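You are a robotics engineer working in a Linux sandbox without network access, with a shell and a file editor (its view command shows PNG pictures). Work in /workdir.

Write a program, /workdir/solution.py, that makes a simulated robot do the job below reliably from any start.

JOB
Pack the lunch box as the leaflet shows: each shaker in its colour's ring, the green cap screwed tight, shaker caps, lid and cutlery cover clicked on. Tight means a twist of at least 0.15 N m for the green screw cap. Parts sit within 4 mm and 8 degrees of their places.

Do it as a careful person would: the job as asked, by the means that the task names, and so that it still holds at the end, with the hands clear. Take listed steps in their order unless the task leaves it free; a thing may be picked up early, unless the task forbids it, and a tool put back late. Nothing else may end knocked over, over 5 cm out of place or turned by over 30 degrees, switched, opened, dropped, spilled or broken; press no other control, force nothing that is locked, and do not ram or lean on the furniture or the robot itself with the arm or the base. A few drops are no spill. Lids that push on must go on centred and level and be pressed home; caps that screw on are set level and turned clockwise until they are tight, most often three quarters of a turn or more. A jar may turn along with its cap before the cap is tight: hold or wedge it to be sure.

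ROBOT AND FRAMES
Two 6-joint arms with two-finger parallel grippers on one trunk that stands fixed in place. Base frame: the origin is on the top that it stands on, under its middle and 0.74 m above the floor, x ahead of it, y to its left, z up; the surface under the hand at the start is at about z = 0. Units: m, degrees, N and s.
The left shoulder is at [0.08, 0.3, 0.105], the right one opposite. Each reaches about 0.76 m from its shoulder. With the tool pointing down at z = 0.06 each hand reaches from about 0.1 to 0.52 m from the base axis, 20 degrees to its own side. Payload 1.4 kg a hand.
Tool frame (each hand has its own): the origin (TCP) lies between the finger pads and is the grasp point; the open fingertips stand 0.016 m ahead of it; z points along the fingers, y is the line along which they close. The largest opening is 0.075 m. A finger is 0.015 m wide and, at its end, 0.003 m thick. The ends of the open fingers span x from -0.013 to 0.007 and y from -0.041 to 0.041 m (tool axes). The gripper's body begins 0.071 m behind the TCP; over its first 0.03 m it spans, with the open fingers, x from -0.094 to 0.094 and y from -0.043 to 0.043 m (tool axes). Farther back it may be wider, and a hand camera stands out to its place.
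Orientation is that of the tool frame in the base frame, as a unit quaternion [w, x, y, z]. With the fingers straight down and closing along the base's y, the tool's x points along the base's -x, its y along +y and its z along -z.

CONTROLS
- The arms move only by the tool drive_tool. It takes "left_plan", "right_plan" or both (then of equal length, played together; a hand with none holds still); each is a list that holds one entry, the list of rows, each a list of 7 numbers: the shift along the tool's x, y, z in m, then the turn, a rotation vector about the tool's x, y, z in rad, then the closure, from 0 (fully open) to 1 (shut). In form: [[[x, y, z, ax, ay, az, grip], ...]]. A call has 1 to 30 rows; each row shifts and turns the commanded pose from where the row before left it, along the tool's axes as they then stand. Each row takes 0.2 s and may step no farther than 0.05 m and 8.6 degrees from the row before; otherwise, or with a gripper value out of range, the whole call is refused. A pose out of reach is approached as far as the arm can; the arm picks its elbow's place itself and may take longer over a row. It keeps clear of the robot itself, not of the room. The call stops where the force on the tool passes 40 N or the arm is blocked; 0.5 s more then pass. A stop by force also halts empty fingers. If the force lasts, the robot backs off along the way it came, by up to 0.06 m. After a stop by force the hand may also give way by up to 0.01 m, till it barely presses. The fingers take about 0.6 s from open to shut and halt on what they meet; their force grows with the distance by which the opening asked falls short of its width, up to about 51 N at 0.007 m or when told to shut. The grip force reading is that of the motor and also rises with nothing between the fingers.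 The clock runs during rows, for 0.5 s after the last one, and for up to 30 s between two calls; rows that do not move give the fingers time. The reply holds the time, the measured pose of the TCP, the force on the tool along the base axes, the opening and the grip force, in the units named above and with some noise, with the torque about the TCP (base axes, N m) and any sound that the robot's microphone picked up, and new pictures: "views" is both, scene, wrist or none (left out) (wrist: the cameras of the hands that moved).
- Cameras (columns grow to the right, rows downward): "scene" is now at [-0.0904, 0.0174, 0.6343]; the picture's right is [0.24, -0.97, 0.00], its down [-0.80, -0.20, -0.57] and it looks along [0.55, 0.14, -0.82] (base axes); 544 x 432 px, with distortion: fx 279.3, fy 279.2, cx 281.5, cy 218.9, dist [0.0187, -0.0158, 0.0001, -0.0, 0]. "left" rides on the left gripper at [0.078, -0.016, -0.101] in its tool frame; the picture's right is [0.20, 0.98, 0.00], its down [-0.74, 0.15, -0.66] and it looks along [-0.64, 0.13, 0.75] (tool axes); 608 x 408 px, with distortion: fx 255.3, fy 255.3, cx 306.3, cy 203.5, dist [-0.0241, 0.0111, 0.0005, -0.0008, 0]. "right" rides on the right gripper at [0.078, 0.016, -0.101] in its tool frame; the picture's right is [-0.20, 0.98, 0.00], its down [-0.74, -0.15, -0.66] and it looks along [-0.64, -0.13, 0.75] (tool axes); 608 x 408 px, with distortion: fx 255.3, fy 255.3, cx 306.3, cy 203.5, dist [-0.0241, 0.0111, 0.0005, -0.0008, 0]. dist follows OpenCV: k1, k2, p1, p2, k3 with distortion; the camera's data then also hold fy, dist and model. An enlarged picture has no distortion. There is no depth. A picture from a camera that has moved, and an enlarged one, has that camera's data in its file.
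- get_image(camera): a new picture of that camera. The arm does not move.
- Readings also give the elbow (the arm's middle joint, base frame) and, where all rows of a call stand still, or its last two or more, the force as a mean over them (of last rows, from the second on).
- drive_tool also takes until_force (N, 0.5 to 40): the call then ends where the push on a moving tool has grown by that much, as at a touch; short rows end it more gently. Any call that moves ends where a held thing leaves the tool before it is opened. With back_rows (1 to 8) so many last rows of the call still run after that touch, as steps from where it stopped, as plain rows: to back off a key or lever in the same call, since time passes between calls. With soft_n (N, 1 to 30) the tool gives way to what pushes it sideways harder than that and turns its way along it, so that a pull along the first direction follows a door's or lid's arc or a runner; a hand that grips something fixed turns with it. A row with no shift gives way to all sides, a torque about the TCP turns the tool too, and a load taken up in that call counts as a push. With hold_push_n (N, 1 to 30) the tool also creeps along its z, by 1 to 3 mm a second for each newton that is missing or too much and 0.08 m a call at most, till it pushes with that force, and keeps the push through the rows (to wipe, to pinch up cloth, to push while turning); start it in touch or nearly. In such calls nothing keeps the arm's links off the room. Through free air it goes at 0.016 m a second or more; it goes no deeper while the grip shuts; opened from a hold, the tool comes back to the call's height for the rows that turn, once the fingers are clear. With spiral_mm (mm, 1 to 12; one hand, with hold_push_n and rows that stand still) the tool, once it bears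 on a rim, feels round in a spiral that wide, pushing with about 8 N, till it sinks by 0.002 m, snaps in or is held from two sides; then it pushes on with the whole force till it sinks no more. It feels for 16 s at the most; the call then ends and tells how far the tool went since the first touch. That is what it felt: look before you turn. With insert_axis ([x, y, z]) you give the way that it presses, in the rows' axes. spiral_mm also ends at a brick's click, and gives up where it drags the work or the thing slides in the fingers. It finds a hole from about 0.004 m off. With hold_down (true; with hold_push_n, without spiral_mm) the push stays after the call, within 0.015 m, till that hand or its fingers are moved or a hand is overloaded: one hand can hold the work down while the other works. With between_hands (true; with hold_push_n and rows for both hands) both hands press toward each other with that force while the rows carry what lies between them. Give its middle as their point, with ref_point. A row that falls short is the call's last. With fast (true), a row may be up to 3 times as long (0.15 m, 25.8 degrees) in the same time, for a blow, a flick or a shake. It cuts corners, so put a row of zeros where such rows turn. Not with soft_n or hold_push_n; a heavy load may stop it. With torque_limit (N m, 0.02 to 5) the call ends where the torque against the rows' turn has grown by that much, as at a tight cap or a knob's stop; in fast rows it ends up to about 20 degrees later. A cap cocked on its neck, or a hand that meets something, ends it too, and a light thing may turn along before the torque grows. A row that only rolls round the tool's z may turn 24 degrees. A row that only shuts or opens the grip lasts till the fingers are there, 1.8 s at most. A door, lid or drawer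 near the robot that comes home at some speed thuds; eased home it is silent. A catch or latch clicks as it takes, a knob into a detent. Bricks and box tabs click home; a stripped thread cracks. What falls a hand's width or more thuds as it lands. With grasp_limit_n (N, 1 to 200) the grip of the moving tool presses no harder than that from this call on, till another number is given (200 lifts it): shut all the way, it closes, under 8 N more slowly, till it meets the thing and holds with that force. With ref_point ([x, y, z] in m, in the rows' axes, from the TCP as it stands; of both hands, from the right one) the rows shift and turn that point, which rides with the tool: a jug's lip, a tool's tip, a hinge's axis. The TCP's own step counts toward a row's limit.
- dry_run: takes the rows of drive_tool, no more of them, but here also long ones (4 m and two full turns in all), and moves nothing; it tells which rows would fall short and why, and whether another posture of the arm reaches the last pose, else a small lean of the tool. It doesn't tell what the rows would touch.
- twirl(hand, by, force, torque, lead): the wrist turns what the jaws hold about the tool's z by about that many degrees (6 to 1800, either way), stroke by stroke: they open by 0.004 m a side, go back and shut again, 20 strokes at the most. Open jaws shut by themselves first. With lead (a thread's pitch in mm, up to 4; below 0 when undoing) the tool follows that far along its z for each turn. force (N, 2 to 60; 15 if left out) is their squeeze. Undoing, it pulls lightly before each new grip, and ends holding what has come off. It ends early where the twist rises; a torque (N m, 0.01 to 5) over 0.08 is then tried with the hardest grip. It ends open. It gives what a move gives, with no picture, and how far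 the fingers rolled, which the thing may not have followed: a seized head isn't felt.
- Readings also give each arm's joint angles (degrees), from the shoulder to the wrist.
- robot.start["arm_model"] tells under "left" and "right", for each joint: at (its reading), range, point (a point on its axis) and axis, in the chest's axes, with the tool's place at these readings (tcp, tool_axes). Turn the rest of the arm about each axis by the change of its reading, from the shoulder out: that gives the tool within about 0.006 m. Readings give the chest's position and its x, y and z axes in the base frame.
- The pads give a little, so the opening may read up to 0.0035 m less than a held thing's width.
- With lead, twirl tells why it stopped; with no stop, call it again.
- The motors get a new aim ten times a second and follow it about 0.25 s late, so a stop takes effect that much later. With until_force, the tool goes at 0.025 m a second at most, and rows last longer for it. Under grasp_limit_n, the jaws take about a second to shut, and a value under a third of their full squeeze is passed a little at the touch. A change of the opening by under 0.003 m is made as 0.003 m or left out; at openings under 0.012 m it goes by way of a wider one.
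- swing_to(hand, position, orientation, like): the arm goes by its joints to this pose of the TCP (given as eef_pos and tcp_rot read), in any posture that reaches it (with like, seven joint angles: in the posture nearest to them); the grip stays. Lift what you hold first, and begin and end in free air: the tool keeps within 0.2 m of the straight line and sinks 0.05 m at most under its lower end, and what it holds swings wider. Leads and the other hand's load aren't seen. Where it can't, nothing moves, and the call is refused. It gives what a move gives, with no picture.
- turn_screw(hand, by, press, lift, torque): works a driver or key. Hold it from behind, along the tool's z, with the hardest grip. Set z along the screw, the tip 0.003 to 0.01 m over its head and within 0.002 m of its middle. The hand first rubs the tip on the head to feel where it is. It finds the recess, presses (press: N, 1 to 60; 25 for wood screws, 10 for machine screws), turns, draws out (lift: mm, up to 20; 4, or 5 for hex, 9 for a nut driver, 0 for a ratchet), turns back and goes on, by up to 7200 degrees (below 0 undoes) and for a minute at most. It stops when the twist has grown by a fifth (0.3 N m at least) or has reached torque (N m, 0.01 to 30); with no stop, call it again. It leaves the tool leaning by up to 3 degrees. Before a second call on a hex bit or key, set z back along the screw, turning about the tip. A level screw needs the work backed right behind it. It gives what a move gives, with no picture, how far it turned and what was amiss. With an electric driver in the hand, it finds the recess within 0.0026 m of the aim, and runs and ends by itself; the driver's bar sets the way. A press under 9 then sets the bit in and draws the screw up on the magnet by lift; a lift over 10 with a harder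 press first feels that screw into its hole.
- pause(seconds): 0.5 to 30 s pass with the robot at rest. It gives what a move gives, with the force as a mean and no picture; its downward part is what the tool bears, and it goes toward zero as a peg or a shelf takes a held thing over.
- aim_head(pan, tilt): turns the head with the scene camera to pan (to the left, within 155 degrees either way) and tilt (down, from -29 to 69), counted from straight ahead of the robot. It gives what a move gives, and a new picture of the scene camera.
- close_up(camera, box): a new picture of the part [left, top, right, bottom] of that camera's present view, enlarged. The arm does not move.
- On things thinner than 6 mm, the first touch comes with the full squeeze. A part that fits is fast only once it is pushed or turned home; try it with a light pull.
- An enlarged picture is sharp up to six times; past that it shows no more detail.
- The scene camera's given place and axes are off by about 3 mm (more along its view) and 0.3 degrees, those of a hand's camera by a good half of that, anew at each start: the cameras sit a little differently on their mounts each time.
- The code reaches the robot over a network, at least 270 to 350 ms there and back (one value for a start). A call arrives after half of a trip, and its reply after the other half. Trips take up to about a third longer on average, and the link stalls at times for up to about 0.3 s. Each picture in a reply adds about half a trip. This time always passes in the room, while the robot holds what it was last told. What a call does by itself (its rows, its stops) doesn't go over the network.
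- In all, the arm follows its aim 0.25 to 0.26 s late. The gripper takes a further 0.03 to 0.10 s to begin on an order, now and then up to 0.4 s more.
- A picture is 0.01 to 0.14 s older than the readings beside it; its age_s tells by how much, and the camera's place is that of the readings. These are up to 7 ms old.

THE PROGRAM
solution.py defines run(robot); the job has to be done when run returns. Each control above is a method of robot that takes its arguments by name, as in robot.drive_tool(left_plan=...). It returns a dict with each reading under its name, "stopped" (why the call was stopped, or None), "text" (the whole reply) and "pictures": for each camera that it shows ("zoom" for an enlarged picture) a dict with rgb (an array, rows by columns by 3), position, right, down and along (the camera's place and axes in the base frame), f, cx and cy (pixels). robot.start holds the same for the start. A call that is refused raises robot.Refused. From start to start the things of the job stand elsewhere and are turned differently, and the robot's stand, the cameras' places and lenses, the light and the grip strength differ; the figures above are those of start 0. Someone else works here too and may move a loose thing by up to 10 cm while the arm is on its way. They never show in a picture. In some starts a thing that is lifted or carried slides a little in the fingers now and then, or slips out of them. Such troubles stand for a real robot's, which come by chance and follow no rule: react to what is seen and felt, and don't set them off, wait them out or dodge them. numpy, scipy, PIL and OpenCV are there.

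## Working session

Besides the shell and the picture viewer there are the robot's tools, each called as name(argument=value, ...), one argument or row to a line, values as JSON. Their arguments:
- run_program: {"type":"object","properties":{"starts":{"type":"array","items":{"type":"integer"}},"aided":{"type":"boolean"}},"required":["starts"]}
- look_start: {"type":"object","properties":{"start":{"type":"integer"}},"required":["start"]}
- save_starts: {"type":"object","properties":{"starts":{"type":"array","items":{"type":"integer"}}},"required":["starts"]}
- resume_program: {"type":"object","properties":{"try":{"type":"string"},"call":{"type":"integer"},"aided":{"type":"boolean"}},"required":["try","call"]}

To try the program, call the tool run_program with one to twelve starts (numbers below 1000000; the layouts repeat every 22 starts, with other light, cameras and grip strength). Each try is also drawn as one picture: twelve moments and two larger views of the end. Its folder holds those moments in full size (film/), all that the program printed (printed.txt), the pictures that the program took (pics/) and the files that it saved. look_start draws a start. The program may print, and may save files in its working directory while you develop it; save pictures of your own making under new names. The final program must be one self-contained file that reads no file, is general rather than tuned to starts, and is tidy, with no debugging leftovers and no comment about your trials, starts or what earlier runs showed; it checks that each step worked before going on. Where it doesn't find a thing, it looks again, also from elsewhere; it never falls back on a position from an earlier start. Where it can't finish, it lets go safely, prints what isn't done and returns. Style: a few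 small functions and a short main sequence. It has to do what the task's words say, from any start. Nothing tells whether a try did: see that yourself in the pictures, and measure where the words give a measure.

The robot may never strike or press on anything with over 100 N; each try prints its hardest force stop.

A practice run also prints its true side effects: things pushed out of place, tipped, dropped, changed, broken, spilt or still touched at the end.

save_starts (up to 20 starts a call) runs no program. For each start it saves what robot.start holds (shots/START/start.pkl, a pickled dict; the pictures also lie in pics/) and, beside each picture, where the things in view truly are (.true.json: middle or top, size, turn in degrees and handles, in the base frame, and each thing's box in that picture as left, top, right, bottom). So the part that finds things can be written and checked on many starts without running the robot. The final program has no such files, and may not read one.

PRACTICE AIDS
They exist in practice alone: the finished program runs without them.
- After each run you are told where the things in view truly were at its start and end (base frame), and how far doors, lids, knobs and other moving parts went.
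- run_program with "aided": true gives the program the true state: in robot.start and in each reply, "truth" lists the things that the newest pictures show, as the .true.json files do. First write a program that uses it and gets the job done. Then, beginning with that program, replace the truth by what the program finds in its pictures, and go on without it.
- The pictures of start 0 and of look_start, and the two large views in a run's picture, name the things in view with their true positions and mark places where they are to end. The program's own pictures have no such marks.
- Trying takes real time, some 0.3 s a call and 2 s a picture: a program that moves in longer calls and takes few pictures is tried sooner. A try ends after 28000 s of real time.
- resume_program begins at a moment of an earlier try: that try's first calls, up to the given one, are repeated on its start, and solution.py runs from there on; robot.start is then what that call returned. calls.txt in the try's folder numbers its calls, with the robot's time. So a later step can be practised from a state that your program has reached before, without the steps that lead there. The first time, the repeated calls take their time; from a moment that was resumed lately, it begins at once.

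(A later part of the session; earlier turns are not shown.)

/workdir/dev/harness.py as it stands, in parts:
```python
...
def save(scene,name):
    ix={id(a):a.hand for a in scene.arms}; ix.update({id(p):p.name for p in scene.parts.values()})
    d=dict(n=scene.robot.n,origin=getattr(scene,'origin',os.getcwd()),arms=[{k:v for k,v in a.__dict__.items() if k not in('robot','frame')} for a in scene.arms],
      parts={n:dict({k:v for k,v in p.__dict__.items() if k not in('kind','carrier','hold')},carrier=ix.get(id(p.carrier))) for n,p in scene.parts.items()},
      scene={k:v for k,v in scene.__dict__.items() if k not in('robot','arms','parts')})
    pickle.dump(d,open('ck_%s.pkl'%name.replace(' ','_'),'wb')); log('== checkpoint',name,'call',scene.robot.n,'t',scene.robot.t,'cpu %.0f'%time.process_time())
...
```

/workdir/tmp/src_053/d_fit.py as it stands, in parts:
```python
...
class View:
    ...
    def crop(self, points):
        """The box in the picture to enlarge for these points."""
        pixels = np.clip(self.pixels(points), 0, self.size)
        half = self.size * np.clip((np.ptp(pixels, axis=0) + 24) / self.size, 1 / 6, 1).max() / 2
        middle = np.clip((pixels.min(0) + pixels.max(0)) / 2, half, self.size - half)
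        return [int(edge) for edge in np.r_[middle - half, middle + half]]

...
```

run_program(
  starts=[330,331,332,333,334,335,336,337,338,339,340,341],
)

```text
start 330: the program ran to its end; ended at 2221 s after 1038 calls; force stops 0; side effects: none; picture: runs/053_start330/film.png
truly, at the start (base frame, m): lunch box middle [0.305, 0.249, 0.021], turned -97.0 degrees; long divider middle [0.486, 0.246, 0.024], turned -85.0 degrees; short divider middle [0.442, 0.242, 0.024], turned -85.0 degrees; ice pack middle [0.428, -0.124, 0.018], turned -92.0 degrees; frittata square middle [0.173, 0.139, 0.015], turned 85.0 degrees; frittata square middle [0.542, -0.154, 0.015], turned -13.0 degrees; orange tomato middle [0.558, -0.073, 0.012], turned -99.0 degrees; orange tomato middle [0.595, -0.019, 0.012], turned -143.0 degrees; orange tomato middle [0.414, 0.068, 0.018], turned 116.0 degrees; dressing pot middle [0.128, -0.135, 0.022], turned -170.0 degrees; salt shaker middle [0.121, 0.18, 0.022], turned -119.0 degrees; pepper shaker middle [0.278, 0.008, 0.022], turned 177.0 degrees; travel fork middle [0.421, 0.471, 0.016], turned -118.0 degrees; travel spoon middle [0.468, 0.446, 0.016], turned -118.0 degrees; green screw cap middle [0.248, -0.052, 0.008], turned 171.0 degrees; white shaker cap middle [0.099, 0.098, 0.006], turned -153.0 degrees
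truly, at the end (base frame, m): lunch box middle [0.303, 0.253, 0.021], turned -98.0 degrees; travel fork middle [0.29, 0.254, 0.063], turned -99.0 degrees; travel spoon middle [0.315, 0.252, 0.063], turned -98.0 degrees; lunch box lid middle [0.303, 0.253, 0.054], turned 82.0 degrees; cutlery cover middle [0.303, 0.253, 0.077], turned -98.0 degrees; frittata wedge middle [0.272, -0.38, 0.025], turned 0.0 degrees; serving platter middle [0.365, -0.59, 0.008], turned -90.0 degrees; frittata wedge middle [0.272, -0.3, 0.025], turned 0.0 degrees; frittata wedge middle [0.404, -0.38, 0.025], turned 180.0 degrees
Trouble: the fingers missed the cover
The lunch box is packed.

start 331: the program ran to its end; ended at 1776 s after 848 calls; force stops 0; side effects: none; picture: runs/053_start331/film.png
truly, at the start (base frame, m): lunch box middle [0.306, 0.266, 0.021], turned -87.0 degrees; long divider middle [0.487, 0.261, 0.024], turned -100.0 degrees; short divider middle [0.443, 0.268, 0.024], turned -100.0 degrees; ice pack middle [0.302, -0.003, 0.018], turned -110.0 degrees; frittata square middle [0.251, 0.101, 0.015], turned 41.0 degrees; frittata square middle [0.355, -0.144, 0.015], turned -114.0 degrees; orange tomato middle [0.418, 0.142, 0.012], turned -32.0 degrees; orange tomato middle [0.484, 0.101, 0.018], turned -19.0 degrees; orange tomato middle [0.375, -0.027, 0.018], turned -167.0 degrees; dressing pot middle [0.086, 0.125, 0.022], turned 34.0 degrees; salt shaker middle [0.285, -0.127, 0.022], turned 106.0 degrees; pepper shaker middle [0.183, 0.112, 0.022], turned -82.0 degrees; travel fork middle [0.411, 0.468, 0.016], turned -91.0 degrees; travel spoon middle [0.464, 0.467, 0.016], turned -91.0 degrees; green screw cap middle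 [0.135, -0.139, 0.008], turned 99.0 degrees; white shaker cap middle [0.539, -0.104, 0.006], turned -162.0 degrees
truly, at the end (base frame, m): lunch box middle [0.28, 0.314, 0.021], turned -87.0 degrees; travel fork middle [0.267, 0.314, 0.063], turned -87.0 degrees; travel spoon middle [0.294, 0.314, 0.063], turned -87.0 degrees; lunch box lid middle [0.28, 0.314, 0.054], turned -87.0 degrees; cutlery cover middle [0.28, 0.314, 0.077], turned -87.0 degrees; frittata wedge middle [0.272, -0.38, 0.025], turned 0.0 degrees; serving platter middle [0.365, -0.59, 0.008], turned -90.0 degrees; frittata wedge middle [0.272, -0.3, 0.025], turned 0.0 degrees; frittata wedge middle [0.404, -0.38, 0.025], turned 180.0 degrees
The lunch box is packed.

start 332: the program ran to its end; ended at 1774 s after 838 calls; force stops 0; side effects: none; picture: runs/053_start332/film.png
truly, at the start (base frame, m): lunch box middle [0.235, 0.328, 0.021], turned 179.0 degrees; long divider middle [0.453, 0.25, 0.024], turned -94.0 degrees; short divider middle [0.409, 0.253, 0.024], turned -94.0 degrees; ice pack middle [0.256, 0.108, 0.018], turned -172.0 degrees; frittata square middle [0.41, 0.077, 0.021], turned 55.0 degrees; frittata square middle [0.448, -0.128, 0.015], turned -24.0 degrees; orange tomato middle [0.301, -0.075, 0.012], turned 170.0 degrees; orange tomato middle [0.41, -0.034, 0.018], turned 26.0 degrees; orange tomato middle [0.228, -0.035, 0.012], turned -118.0 degrees; dressing pot middle [0.104, -0.038, 0.022], turned -5.0 degrees; salt shaker middle [0.18, 0.171, 0.022], turned 127.0 degrees; pepper shaker middle [0.335, 0.188, 0.022], turned -166.0 degrees; travel fork middle [0.374, 0.486, 0.016], turned -54.0 degrees; travel spoon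 middle [0.416, 0.517, 0.016], turned -54.0 degrees; green screw cap middle [0.304, 0.027, 0.008], turned -95.0 degrees; white shaker cap middle [0.09, 0.139, 0.006], turned 111.0 degrees
truly, at the end (base frame, m): lunch box middle [0.278, 0.325, 0.021], turned -93.0 degrees; travel fork middle [0.264, 0.325, 0.063], turned -93.0 degrees; travel spoon middle [0.29, 0.323, 0.063], turned -93.0 degrees; lunch box lid middle [0.278, 0.325, 0.054], turned -93.0 degrees; cutlery cover middle [0.278, 0.325, 0.077], turned 87.0 degrees; frittata wedge middle [0.272, -0.38, 0.025], turned 0.0 degrees; serving platter middle [0.365, -0.59, 0.008], turned -90.0 degrees; frittata wedge middle [0.272, -0.3, 0.025], turned 0.0 degrees; cutlery rest middle [0.394, 0.504, 0.006], turned -54.0 degrees; frittata wedge middle [0.404, -0.38, 0.025], turned 180.0 degrees
The lunch box is packed.

start 333: the program ran to its end; ended at 1898 s after 906 calls; force stops 0; side effects: none; picture: runs/053_start333/film.png
truly, at the start (base frame, m): lunch box middle [0.219, 0.464, 0.021], turned -167.0 degrees; long divider middle [0.471, 0.482, 0.024], turned -107.0 degrees; short divider middle [0.428, 0.495, 0.024], turned -107.0 degrees; ice pack middle [0.284, 0.17, 0.018], turned -4.0 degrees; frittata square middle [0.312, 0.263, 0.015], turned -162.0 degrees; frittata square middle [0.408, 0.111, 0.015], turned 111.0 degrees; orange tomato middle [0.62, 0.237, 0.012], turned 167.0 degrees; orange tomato middle [0.394, 0.047, 0.012], turned 168.0 degrees; orange tomato middle [0.26, 0.099, 0.012], turned -144.0 degrees; dressing pot middle [0.171, 0.191, 0.022], turned 12.0 degrees; salt shaker middle [0.337, 0.332, 0.022], turned -86.0 degrees; pepper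 shaker middle [0.593, 0.096, 0.022], turned -176.0 degrees; travel fork middle [0.44, 0.699, 0.016], turned -74.0 degrees; travel spoon middle [0.491, 0.714, 0.016], turned -74.0 degrees; green screw cap middle [0.165, 0.274, 0.008], turned 176.0 degrees; white shaker cap middle [0.193, 0.044, 0.006], turned 159.0 degrees
truly, at the end (base frame, m): lunch box middle [0.222, 0.487, 0.021], turned 166.0 degrees; travel fork middle [0.225, 0.502, 0.063], turned 166.0 degrees; travel spoon middle [0.219, 0.475, 0.063], turned 166.0 degrees; lunch box lid middle [0.222, 0.487, 0.054], turned -14.0 degrees; cutlery cover middle [0.222, 0.487, 0.077], turned 166.0 degrees; tomato dish middle [0.24, -0.665, 0.005], turned -90.0 degrees; serving platter middle [0.365, -0.39, 0.008], turned -90.0 degrees
Trouble: the fingers missed the pot
The lunch box is packed.

start 334: the program ran to its end; ended at 1795 s after 845 calls; force stops 0; side effects: none; picture: runs/053_start334/film.png
truly, at the start (base frame, m): lunch box middle [0.323, -0.131, 0.021], turned -89.0 degrees; long divider middle [0.481, -0.174, 0.024], turned -83.0 degrees; short divider middle [0.437, -0.179, 0.024], turned -83.0 degrees; ice pack middle [0.291, -0.365, 0.018], turned -176.0 degrees; frittata square middle [0.414, -0.292, 0.019], turned 11.0 degrees; frittata square middle [0.343, -0.516, 0.015], turned -14.0 degrees; orange tomato middle [0.406, -0.363, 0.018], turned 130.0 degrees; orange tomato middle [0.309, -0.305, 0.012], turned -150.0 degrees; orange tomato middle [0.55, -0.412, 0.012], turned 149.0 degrees; dressing pot middle [0.104, -0.026, 0.022], turned 83.0 degrees; salt shaker middle [0.082, -0.518, 0.022], turned -61.0 degrees; pepper shaker middle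 [0.246, -0.465, 0.022], turned 57.0 degrees; travel fork middle [0.421, 0.079, 0.016], turned -92.0 degrees; travel spoon middle [0.474, 0.077, 0.016], turned -92.0 degrees; green screw cap middle [0.146, -0.41, 0.008], turned -77.0 degrees; white shaker cap middle [0.528, -0.525, 0.006], turned -170.0 degrees
truly, at the end (base frame, m): lunch box middle [0.321, -0.132, 0.021], turned -89.0 degrees; travel fork middle [0.307, -0.131, 0.063], turned -89.0 degrees; travel spoon middle [0.333, -0.132, 0.063], turned -89.0 degrees; lunch box lid middle [0.321, -0.132, 0.054], turned 91.0 degrees; cutlery cover middle [0.321, -0.132, 0.077], turned 91.0 degrees; frittata wedge middle [0.272, -0.62, 0.025], turned 0.0 degrees; frittata wedge middle [0.272, -0.78, 0.025], turned 0.0 degrees; frittata board middle [0.338, -0.7, 0.006], turned -90.0 degrees
The lunch box is packed.

start 335: the program ran to its end; ended at 1935 s after 906 calls; force stops 0; side effects: none; picture: runs/053_start335/film.png
truly, at the start (base frame, m): lunch box middle [0.243, 0.207, 0.021], turned 177.0 degrees; long divider middle [0.453, 0.167, 0.024], turned -108.0 degrees; short divider middle [0.411, 0.181, 0.024], turned -108.0 degrees; ice pack middle [0.181, -0.206, 0.018], turned 17.0 degrees; frittata square middle [0.39, -0.093, 0.021], turned -72.0 degrees; frittata square middle [0.28, 0.02, 0.015], turned -88.0 degrees; orange tomato middle [0.331, -0.074, 0.012], turned 92.0 degrees; orange tomato middle [0.322, -0.122, 0.012], turned -72.0 degrees; orange tomato middle [0.105, -0.084, 0.012], turned 172.0 degrees; dressing pot middle [0.35, -0.192, 0.022], turned 160.0 degrees; salt shaker middle [0.226, 0.005, 0.022], turned 175.0 degrees; pepper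 shaker middle [0.245, -0.049, 0.022], turned -59.0 degrees; travel fork middle [0.352, 0.407, 0.016], turned -122.0 degrees; travel spoon middle [0.396, 0.379, 0.016], turned -122.0 degrees; green screw cap middle [0.356, 0.049, 0.008], turned 171.0 degrees; white shaker cap middle [0.434, -0.218, 0.006], turned 10.0 degrees
truly, at the end (base frame, m): lunch box middle [0.254, 0.194, 0.021], turned -116.0 degrees; travel fork middle [0.242, 0.2, 0.063], turned -116.0 degrees; travel spoon middle [0.266, 0.188, 0.063], turned -116.0 degrees; lunch box lid middle [0.254, 0.194, 0.054], turned -116.0 degrees; cutlery cover middle [0.254, 0.194, 0.077], turned 65.0 degrees; frittata wedge middle [0.272, -0.48, 0.025], turned 0.0 degrees; frittata wedge middle [0.272, -0.4, 0.025], turned 0.0 degrees; frittata wedge middle [0.404, -0.48, 0.025], turned 180.0 degrees; frittata wedge middle [0.272, -0.32, 0.025], turned 0.0 degrees; frittata board middle [0.338, -0.4, 0.006], turned -90.0 degrees; serving platter middle [0.365, -0.69, 0.008], turned -90.0 degrees; frittata wedge middle [0.404, -0.4, 0.025], turned 180.0 degrees; pepper tin middle [0.16, 0.845, 0.009], turned 4.0 degrees; cutlery rest middle [0.375, 0.395, 0.006], turned -122.0 degrees
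The lunch box is packed.

start 336: the program ran to its end; ended at 1837 s after 841 calls; force stops 0; side effects: none; picture: runs/053_start336/film.png
truly, at the start (base frame, m): lunch box middle [0.251, 0.362, 0.021], turned 132.0 degrees; long divider middle [0.483, 0.363, 0.024], turned -84.0 degrees; short divider middle [0.439, 0.358, 0.024], turned -84.0 degrees; ice pack middle [0.172, 0.15, 0.018], turned -169.0 degrees; frittata square middle [0.381, 0.096, 0.021], turned -40.0 degrees; frittata square middle [0.463, -0.032, 0.015], turned 157.0 degrees; orange tomato middle [0.469, 0.131, 0.018], turned 25.0 degrees; orange tomato middle [0.644, 0.079, 0.012], turned -162.0 degrees; orange tomato middle [0.425, 0.237, 0.012], turned -26.0 degrees; dressing pot middle [0.285, -0.048, 0.022], turned 94.0 degrees; salt shaker middle [0.063, 0.064, 0.022], turned 171.0 degrees; pepper shaker middle [0.124, -0.032, 0.022], turned -144.0 degrees; travel fork middle [0.416, 0.583, 0.016], turned -87.0 degrees; travel spoon middle [0.469, 0.586, 0.016], turned -87.0 degrees; green screw cap middle [0.332, 0.19, 0.008], turned -88.0 degrees; white shaker cap middle [0.275, 0.078, 0.006], turned -115.0 degrees
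truly, at the end (base frame, m): lunch box middle [0.257, 0.375, 0.021], turned 113.0 degrees; travel fork middle [0.27, 0.378, 0.063], turned 113.0 degrees; travel spoon middle [0.245, 0.367, 0.063], turned 114.0 degrees; lunch box lid middle [0.257, 0.375, 0.054], turned 113.0 degrees; cutlery cover middle [0.257, 0.375, 0.077], turned -67.0 degrees; tomato dish middle [0.24, -0.765, 0.005], turned -90.0 degrees; serving platter middle [0.365, -0.49, 0.008], turned -90.0 degrees
The lunch box is packed.

start 337: the program ran to its end; ended at 1685 s after 819 calls; force stops 0; side effects: none; picture: runs/053_start337/film.png
truly, at the start (base frame, m): lunch box middle [0.3, 0.132, 0.021], turned -91.0 degrees; long divider middle [0.487, 0.163, 0.024], turned -77.0 degrees; short divider middle [0.444, 0.153, 0.024], turned -77.0 degrees; ice pack middle [0.315, -0.055, 0.018], turned -90.0 degrees; frittata square middle [0.431, -0.011, 0.019], turned 37.0 degrees; frittata square middle [0.25, -0.063, 0.015], turned -98.0 degrees; orange tomato middle [0.576, -0.112, 0.012], turned -27.0 degrees; orange tomato middle [0.508, -0.128, 0.018], turned -76.0 degrees; orange tomato middle [0.362, -0.218, 0.012], turned -68.0 degrees; dressing pot middle [0.136, 0.048, 0.022], turned -99.0 degrees; salt shaker middle [0.252, -0.143, 0.022], turned 76.0 degrees; pepper shaker middle [0.542, -0.226, 0.022], turned -44.0 degrees; travel fork middle [0.428, 0.376, 0.016], turned -69.0 degrees; travel spoon middle [0.478, 0.395, 0.016], turned -69.0 degrees; green screw cap middle [0.148, 0.175, 0.008], turned -144.0 degrees; white shaker cap middle [0.114, -0.156, 0.006], turned -32.0 degrees
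truly, at the end (base frame, m): lunch box middle [0.295, 0.132, 0.021], turned -92.0 degrees; travel fork middle [0.282, 0.131, 0.063], turned -92.0 degrees; travel spoon middle [0.307, 0.13, 0.063], turned -92.0 degrees; lunch box lid middle [0.295, 0.132, 0.054], turned 88.0 degrees; cutlery cover middle [0.295, 0.132, 0.077], turned 88.0 degrees; frittata wedge middle [0.272, -0.48, 0.025], turned 0.0 degrees; frittata wedge middle [0.272, -0.4, 0.025], turned 0.0 degrees; frittata wedge middle [0.404, -0.48, 0.025], turned 180.0 degrees; serving platter middle [0.365, -0.69, 0.008], turned -90.0 degrees; frittata board middle [0.338, -0.4, 0.006], turned -90.0 degrees; frittata wedge middle [0.272, -0.32, 0.025], turned 0.0 degrees; pepper tin middle [0.16, 0.845, 0.009], turned 4.0 degrees; frittata wedge middle [0.404, -0.4, 0.025], turned 180.0 degrees
The lunch box is packed.

start 338: the program ran to its end; ended at 1906 s after 908 calls; force stops 0; side effects: none; picture: runs/053_start338/film.png
truly, at the start (base frame, m): lunch box middle [0.312, 0.055, 0.021], turned -90.0 degrees; long divider middle [0.486, 0.061, 0.024], turned -88.0 degrees; short divider middle [0.442, 0.06, 0.024], turned -88.0 degrees; ice pack middle [0.592, -0.343, 0.018], turned -111.0 degrees; frittata square middle [0.387, -0.344, 0.015], turned 108.0 degrees; frittata square middle [0.273, -0.116, 0.015], turned 112.0 degrees; orange tomato middle [0.484, -0.314, 0.012], turned -17.0 degrees; orange tomato middle [0.326, -0.242, 0.012], turned 84.0 degrees; orange tomato middle [0.224, -0.197, 0.012], turned 118.0 degrees; dressing pot middle [0.175, 0.123, 0.022], turned -97.0 degrees; salt shaker middle [0.186, -0.111, 0.022], turned 106.0 degrees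; pepper shaker middle [0.249, -0.264, 0.022], turned -56.0 degrees; travel fork middle [0.43, 0.309, 0.016], turned -99.0 degrees; travel spoon middle [0.482, 0.301, 0.016], turned -99.0 degrees; green screw cap middle [0.255, -0.335, 0.008], turned 165.0 degrees; white shaker cap middle [0.175, -0.171, 0.006], turned 20.0 degrees
truly, at the end (base frame, m): lunch box middle [0.308, 0.059, 0.021], turned -90.0 degrees; travel fork middle [0.294, 0.06, 0.063], turned -90.0 degrees; travel spoon middle [0.321, 0.058, 0.063], turned -91.0 degrees; lunch box lid middle [0.308, 0.059, 0.054], turned 90.0 degrees; cutlery cover middle [0.308, 0.059, 0.077], turned 90.0 degrees; pepper tin middle [0.16, 0.745, 0.009], turned 4.0 degrees; frittata wedge middle [0.272, -0.42, 0.025], turned 0.0 degrees; frittata board middle [0.338, -0.5, 0.006], turned -90.0 degrees; frittata wedge middle [0.404, -0.58, 0.025], turned 180.0 degrees; frittata wedge middle [0.404, -0.5, 0.025], turned 180.0 degrees; frittata wedge middle [0.404, -0.42, 0.025], turned 180.0 degrees; green gift box right inner wall middle [0.198, 0.856, 0.002], turned to 0.0 degrees (shut 90.0, open 0.0)
truly, parts that move: green gift box right inner wall turns from 90 (shut) to 0 (open) degrees: 0 at the start, 0 to 0 on the way, 0 at the end
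Trouble: the right hand cannot get there with the ice pack
Trouble: the right arm was stopped: stopped in row 6 (right hand): the held thing left the tool; the commanded pose is now the measured one
The lunch box is packed.

start 339: the program ran to its end; ended at 1821 s after 861 calls; force stops 0; side effects: none; picture: runs/053_start339/film.png
truly, at the start (base frame, m): lunch box middle [0.302, 0.268, 0.021], turned -90.0 degrees; long divider middle [0.459, 0.253, 0.024], turned -94.0 degrees; short divider middle [0.415, 0.256, 0.024], turned -94.0 degrees; ice pack middle [0.126, -0.133, 0.018], turned 95.0 degrees; frittata square middle [0.306, -0.04, 0.015], turned 69.0 degrees; frittata square middle [0.389, -0.046, 0.021], turned -124.0 degrees; orange tomato middle [0.475, 0.117, 0.012], turned 4.0 degrees; orange tomato middle [0.244, 0.095, 0.012], turned 142.0 degrees; orange tomato middle [0.278, -0.147, 0.012], turned -122.0 degrees; dressing pot middle [0.149, 0.156, 0.022], turned -137.0 degrees; salt shaker middle [0.092, 0.092, 0.022], turned -87.0 degrees; pepper shaker middle [0.619, 0.02, 0.022], turned -162.0 degrees; travel fork middle [0.401, 0.498, 0.016], turned -68.0 degrees; travel spoon middle [0.45, 0.517, 0.016], turned -68.0 degrees; green screw cap middle [0.326, 0.059, 0.008], turned 21.0 degrees; white shaker cap middle [0.1, -0.023, 0.006], turned -53.0 degrees
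truly, at the end (base frame, m): lunch box middle [0.301, 0.27, 0.021], turned -90.0 degrees; travel fork middle [0.287, 0.27, 0.063], turned -90.0 degrees; travel spoon middle [0.315, 0.27, 0.063], turned -90.0 degrees; lunch box lid middle [0.301, 0.27, 0.054], turned 90.0 degrees; cutlery cover middle [0.301, 0.27, 0.077], turned 90.0 degrees; frittata wedge middle [0.272, -0.38, 0.025], turned 0.0 degrees; serving platter middle [0.365, -0.59, 0.008], turned -90.0 degrees; frittata wedge middle [0.272, -0.3, 0.025], turned 0.0 degrees; frittata wedge middle [0.404, -0.38, 0.025], turned 180.0 degrees
truly, parts that move: green gift box right inner wall turns from 90 (shut) to 0 (open) degrees: 0 at the start, 0 to 0 on the way, 0 at the end
The lunch box is packed.

start 340: the program ran to its end; ended at 1924 s after 914 calls; force stops 0; side effects: none; picture: runs/053_start340/film.png
truly, at the start (base frame, m): lunch box middle [0.292, 0.152, 0.021], turned -89.0 degrees; long divider middle [0.502, 0.14, 0.024], turned -84.0 degrees; short divider middle [0.458, 0.135, 0.024], turned -84.0 degrees; ice pack middle [0.277, -0.083, 0.018], turned -99.0 degrees; frittata square middle [0.562, -0.211, 0.015], turned -156.0 degrees; frittata square middle [0.41, 0.046, 0.015], turned -3.0 degrees; orange tomato middle [0.077, 0.041, 0.012], turned -155.0 degrees; orange tomato middle [0.507, -0.044, 0.018], turned -38.0 degrees; orange tomato middle [0.43, -0.238, 0.012], turned 21.0 degrees; dressing pot middle [0.117, -0.108, 0.022], turned 65.0 degrees; salt shaker middle [0.159, 0.146, 0.022], turned 16.0 degrees; pepper shaker middle [0.282, -0.004, 0.022], turned 26.0 degrees; travel fork middle [0.454, 0.36, 0.016], turned -85.0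 degrees; travel spoon middle [0.506, 0.365, 0.016], turned -85.0 degrees; green screw cap middle [0.17, -0.206, 0.008], turned -71.0 degrees; white shaker cap middle [0.231, -0.234, 0.006], turned -77.0 degrees
truly, at the end (base frame, m): lunch box middle [0.289, 0.152, 0.021], turned -89.0 degrees; travel fork middle [0.275, 0.153, 0.063], turned -89.0 degrees; travel spoon middle [0.301, 0.153, 0.063], turned -89.0 degrees; lunch box lid middle [0.289, 0.152, 0.054], turned 91.0 degrees; cutlery cover middle [0.289, 0.153, 0.077], turned 91.0 degrees; frittata wedge middle [0.272, -0.48, 0.025], turned 0.0 degrees; frittata wedge middle [0.272, -0.4, 0.025], turned 0.0 degrees; frittata wedge middle [0.404, -0.48, 0.025], turned 180.0 degrees; frittata wedge middle [0.272, -0.32, 0.025], turned 0.0 degrees; frittata board middle [0.338, -0.4, 0.006], turned -90.0 degrees; serving platter middle [0.365, -0.69, 0.008], turned -90.0 degrees; frittata wedge middle [0.404, -0.4, 0.025], turned 180.0 degrees; pepper tin middle [0.16, 0.845, 0.009], turned 4.0 degrees
Trouble: the left arm was stopped: stopped in row 8 (left hand): the held thing left the tool; the commanded pose is now the measured one
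Trouble: the fingers missed the cover
The lunch box is packed.

start 341: the program ran to its end; ended at 1712 s after 803 calls; force stops 0; side effects: none; picture: runs/053_start341/film.png
truly, at the start (base frame, m): lunch box middle [0.305, 0.039, 0.021], turned -93.0 degrees; long divider middle [0.492, 0.08, 0.024], turned -85.0 degrees; short divider middle [0.448, 0.076, 0.024], turned -85.0 degrees; ice pack middle [0.13, -0.087, 0.018], turned 91.0 degrees; frittata square middle [0.233, -0.154, 0.015], turned 39.0 degrees; frittata square middle [0.371, -0.177, 0.021], turned 88.0 degrees; orange tomato middle [0.616, -0.272, 0.012], turned 40.0 degrees; orange tomato middle [0.286, -0.221, 0.012], turned 77.0 degrees; orange tomato middle [0.418, -0.24, 0.018], turned 146.0 degrees; dressing pot middle [0.152, 0.072, 0.022], turned 98.0 degrees; salt shaker middle [0.315, -0.134, 0.022], turned 76.0 degrees; pepper shaker middle [0.55, -0.279, 0.022], turned -56.0 degrees; travel fork middle [0.429, 0.279, 0.016], turned -92.0 degrees; travel spoon middle [0.482, 0.278, 0.016], turned -92.0 degrees; green screw cap middle [0.202, -0.31, 0.008], turned 2.0 degrees; white shaker cap middle [0.269, -0.321, 0.006], turned 24.0 degrees
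truly, at the end (base frame, m): lunch box middle [0.303, 0.038, 0.021], turned -92.0 degrees; travel fork middle [0.289, 0.039, 0.063], turned -92.0 degrees; travel spoon middle [0.316, 0.038, 0.063], turned -92.0 degrees; lunch box lid middle [0.303, 0.038, 0.054], turned 88.0 degrees; cutlery cover middle [0.303, 0.038, 0.077], turned -92.0 degrees; frittata wedge middle [0.272, -0.58, 0.025], turned 0.0 degrees; frittata wedge middle [0.272, -0.5, 0.025], turned 0.0 degrees; frittata wedge middle [0.272, -0.42, 0.025], turned 0.0 degrees; pepper tin middle [0.16, 0.745, 0.009], turned 4.0 degrees; frittata board middle [0.338, -0.5, 0.006], turned -90.0 degrees; frittata wedge middle [0.404, -0.58, 0.025], turned 180.0 degrees; frittata wedge middle [0.404, -0.5, 0.025], turned 180.0 degrees; frittata wedge middle [0.404, -0.42, 0.025], turned 180.0 degrees
Trouble: the fingers missed the long divider
The lunch box is packed.
```

```bash
cd /workdir; python3 dev/ver.py 053 | tail -3; cd tmp/w; timeout 550 python3 ../../dev/meas.py 053 2>&1 | cut -c1-260 | head -40
```

```text
053_start339 ['760', '879']
053_start340 ['774', '888', '919']
053_start341 ['699', '824']
053_start330 0.90 F1 1.6/0° | F2 0.6/0° | ice 0.8/-0° | T1 1.1 | T2 0.8 | T3 0.6 | black 1.1 | white 0.6 | green 0.3
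053_start331 0.90 F1 1.0/0° | F2 1.0/1° | ice 0.1/-0° | T1 0.6 | T2 0.8 | T3 0.4 | black 0.3 | white 0.5 | green 0.6
053_start332 0.89 F1 1.1/-0° | F2 1.3/0° | ice 0.9/-0° | T1 0.8 | T2 0.6 | T3 0.8 | black 0.9 | white 1.1 | green 1.3
053_start333 0.83 F1 0.9/1° | F2 0.8/0° | ice 1.5/-0° | T1 0.2 | T2 1.3 | T3 0.3 | black 0.7? | white 1.0 | green 0.3
053_start334 0.88 F1 1.6/-0° | F2 2.0/0° | ice 1.4/0° | T1 0.7 | T2 0.9 | T3 0.4 | black 0.5 | white 0.9 | green 1.3
053_start335 0.91 F1 1.7/1° | F2 1.2/1° | ice 1.4/-0° | T1 0.6 | T2 0.5 | T3 0.6 | black 0.4 | white 0.5 | green 0.4
053_start336 0.86 F1 1.6/-1° | F2 0.4/-1° | ice 0.8/-0° | T1 0.6 | T2 0.2 | T3 0.9 | black 0.8 | white 0.7 | green 0.8
053_start337 0.87 F1 0.6/0° | F2 1.0/-1° | ice 1.6/-0° | T1 0.1 | T2 1.1 | T3 0.4 | black 0.8 | white 0.6 | green 0.6
053_start338 0.86 F1 0.9/-1° | F2 1.0/-1° | ice 1.9/0° | T1 0.9 | T2 0.7 | T3 0.4 | black 0.1 | white 0.5 | green 0.6
053_start339 0.87 F1 0.4/0° | F2 1.7/0° | ice 1.6/-0° | T1 0.9 | T2 0.9 | T3 0.5 | black 0.9 | white 0.5 | green 0.9
053_start340 0.89 F1 1.2/-0° | F2 0.5/-1° | ice 0.6/0° | T1 0.2 | T2 1.1 | T3 0.2 | black 0.3 | white 0.4 | green 0.7
053_start341 0.84 F1 1.0/-0° | F2 0.5/-0° | ice 0.6/-0° | T1 0.8 | T2 1.0 | T3 0.7 | black 0.7 | white 0.5 | green 1.1
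```

View /workdir/tmp/v0.png

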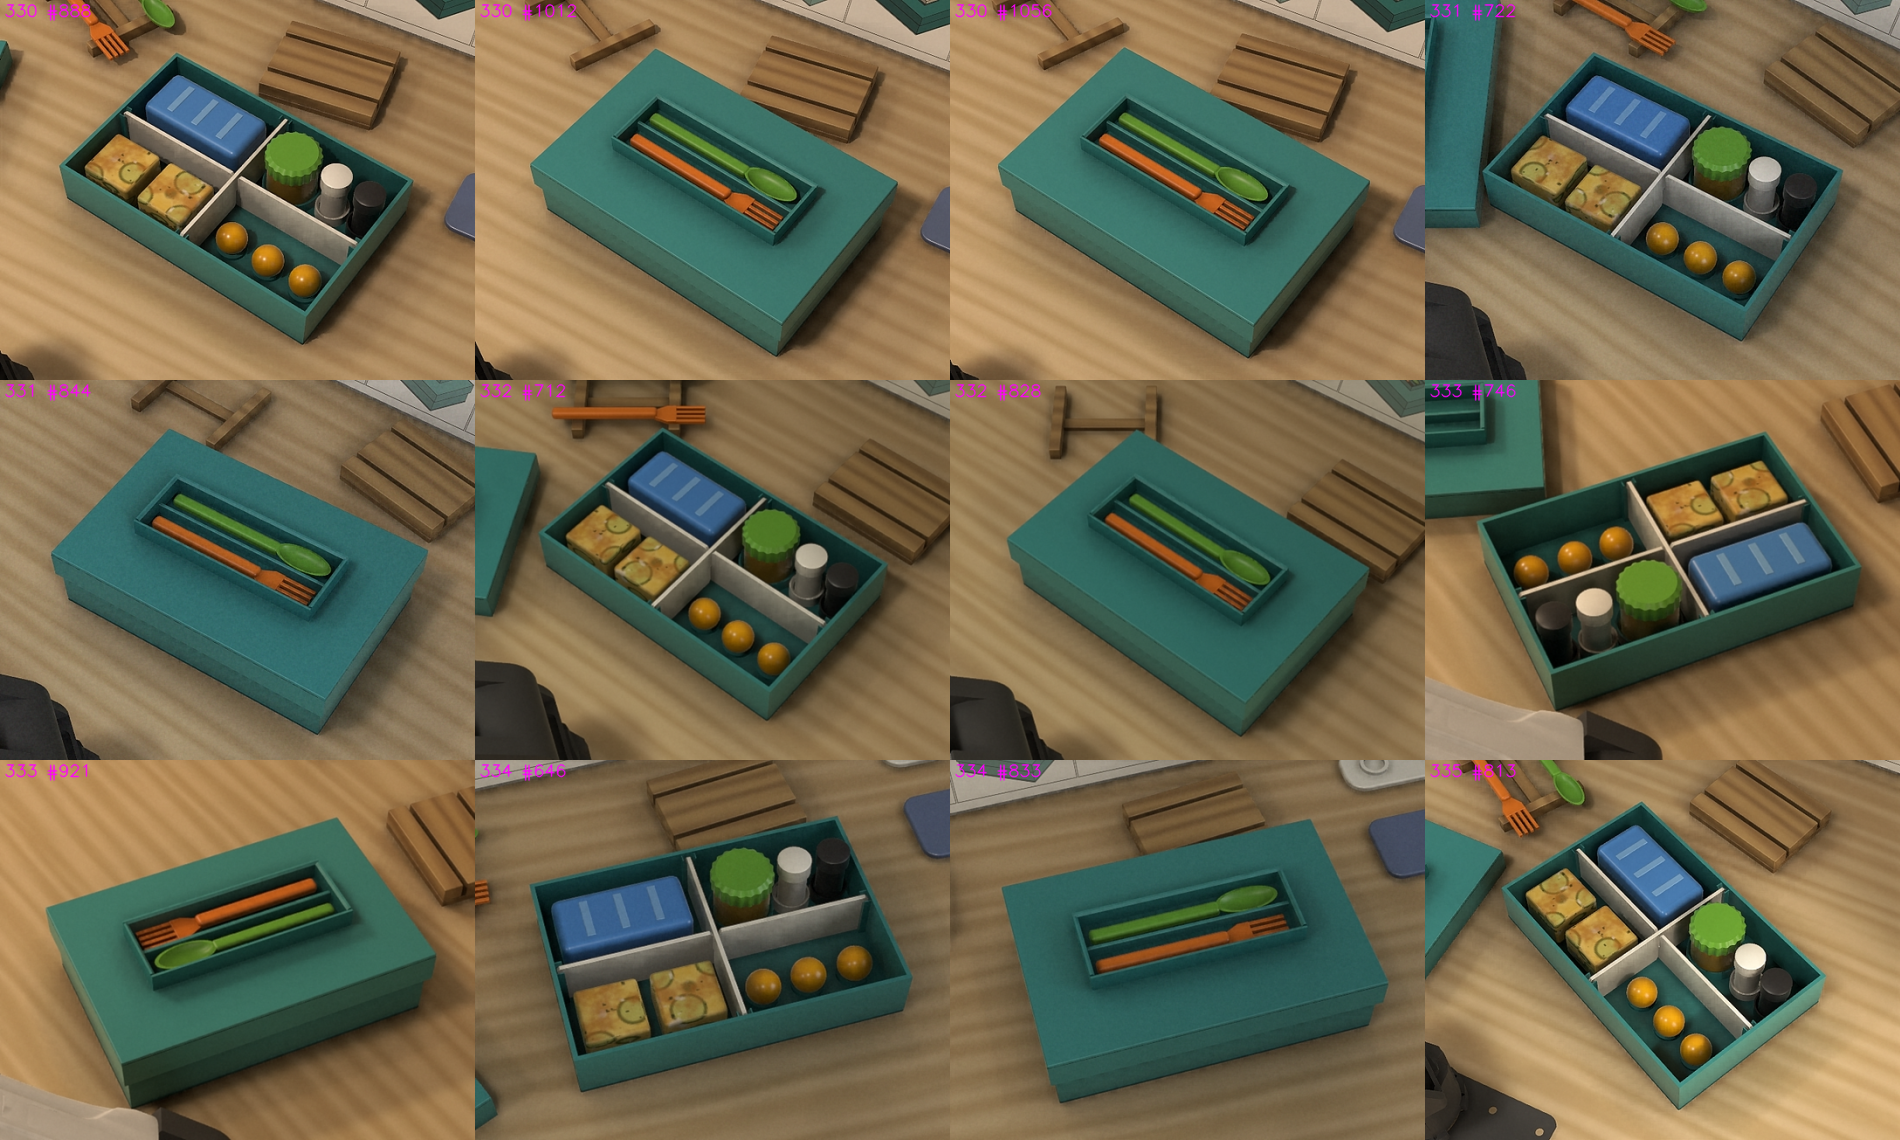

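View /workdir/tmp/v1.png

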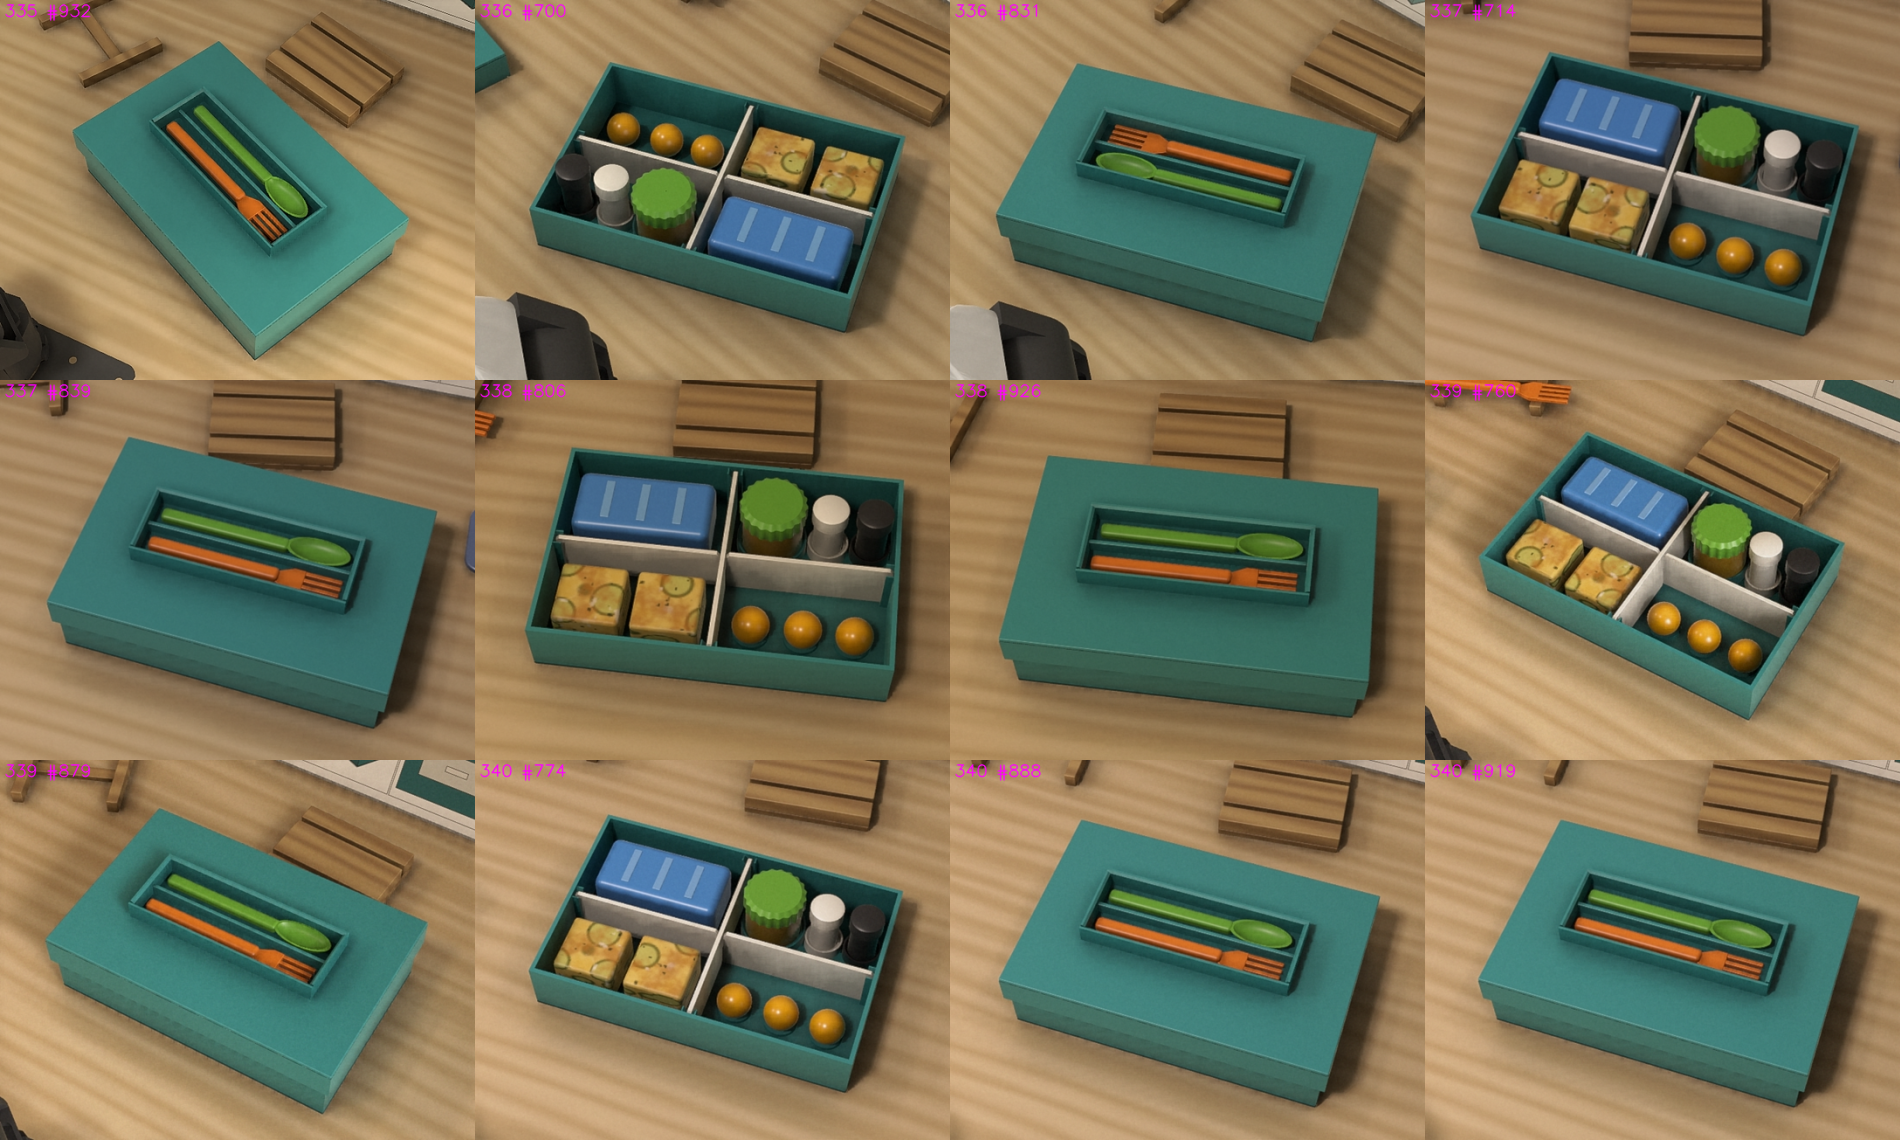

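```bash
cd /workdir; ls tmp/v*.png; ls runs/053_start330/film | tr '\n' ' '; python3 - <<'E'
from PIL import Image, ImageDraw
import glob
W,H=640,470
sheet=Image.new('RGB',(W*3,H*4))
for k,s in enumerate(range(330,342)):
    im=Image.open(f'runs/053_start{s}/film.png').crop((60,600,600,1000)).resize((W,H))
    ImageDraw.Draw(im).text((5,5),str(s),fill='magenta')
    sheet.paste(im,(k%3*W,k//3*H))
sheet.save('tmp/ends.png')
E
```

```text
tmp/v0.png
tmp/v1.png
tmp/v2.png
00_0s.png 01_37s.png 02_118s.png 03_202s.png 04_395s.png 05_610s.png 06_836s.png 07_1037s.png 08_1427s.png 09_1756s.png 10_2111s.png 11_2221s.png 
```

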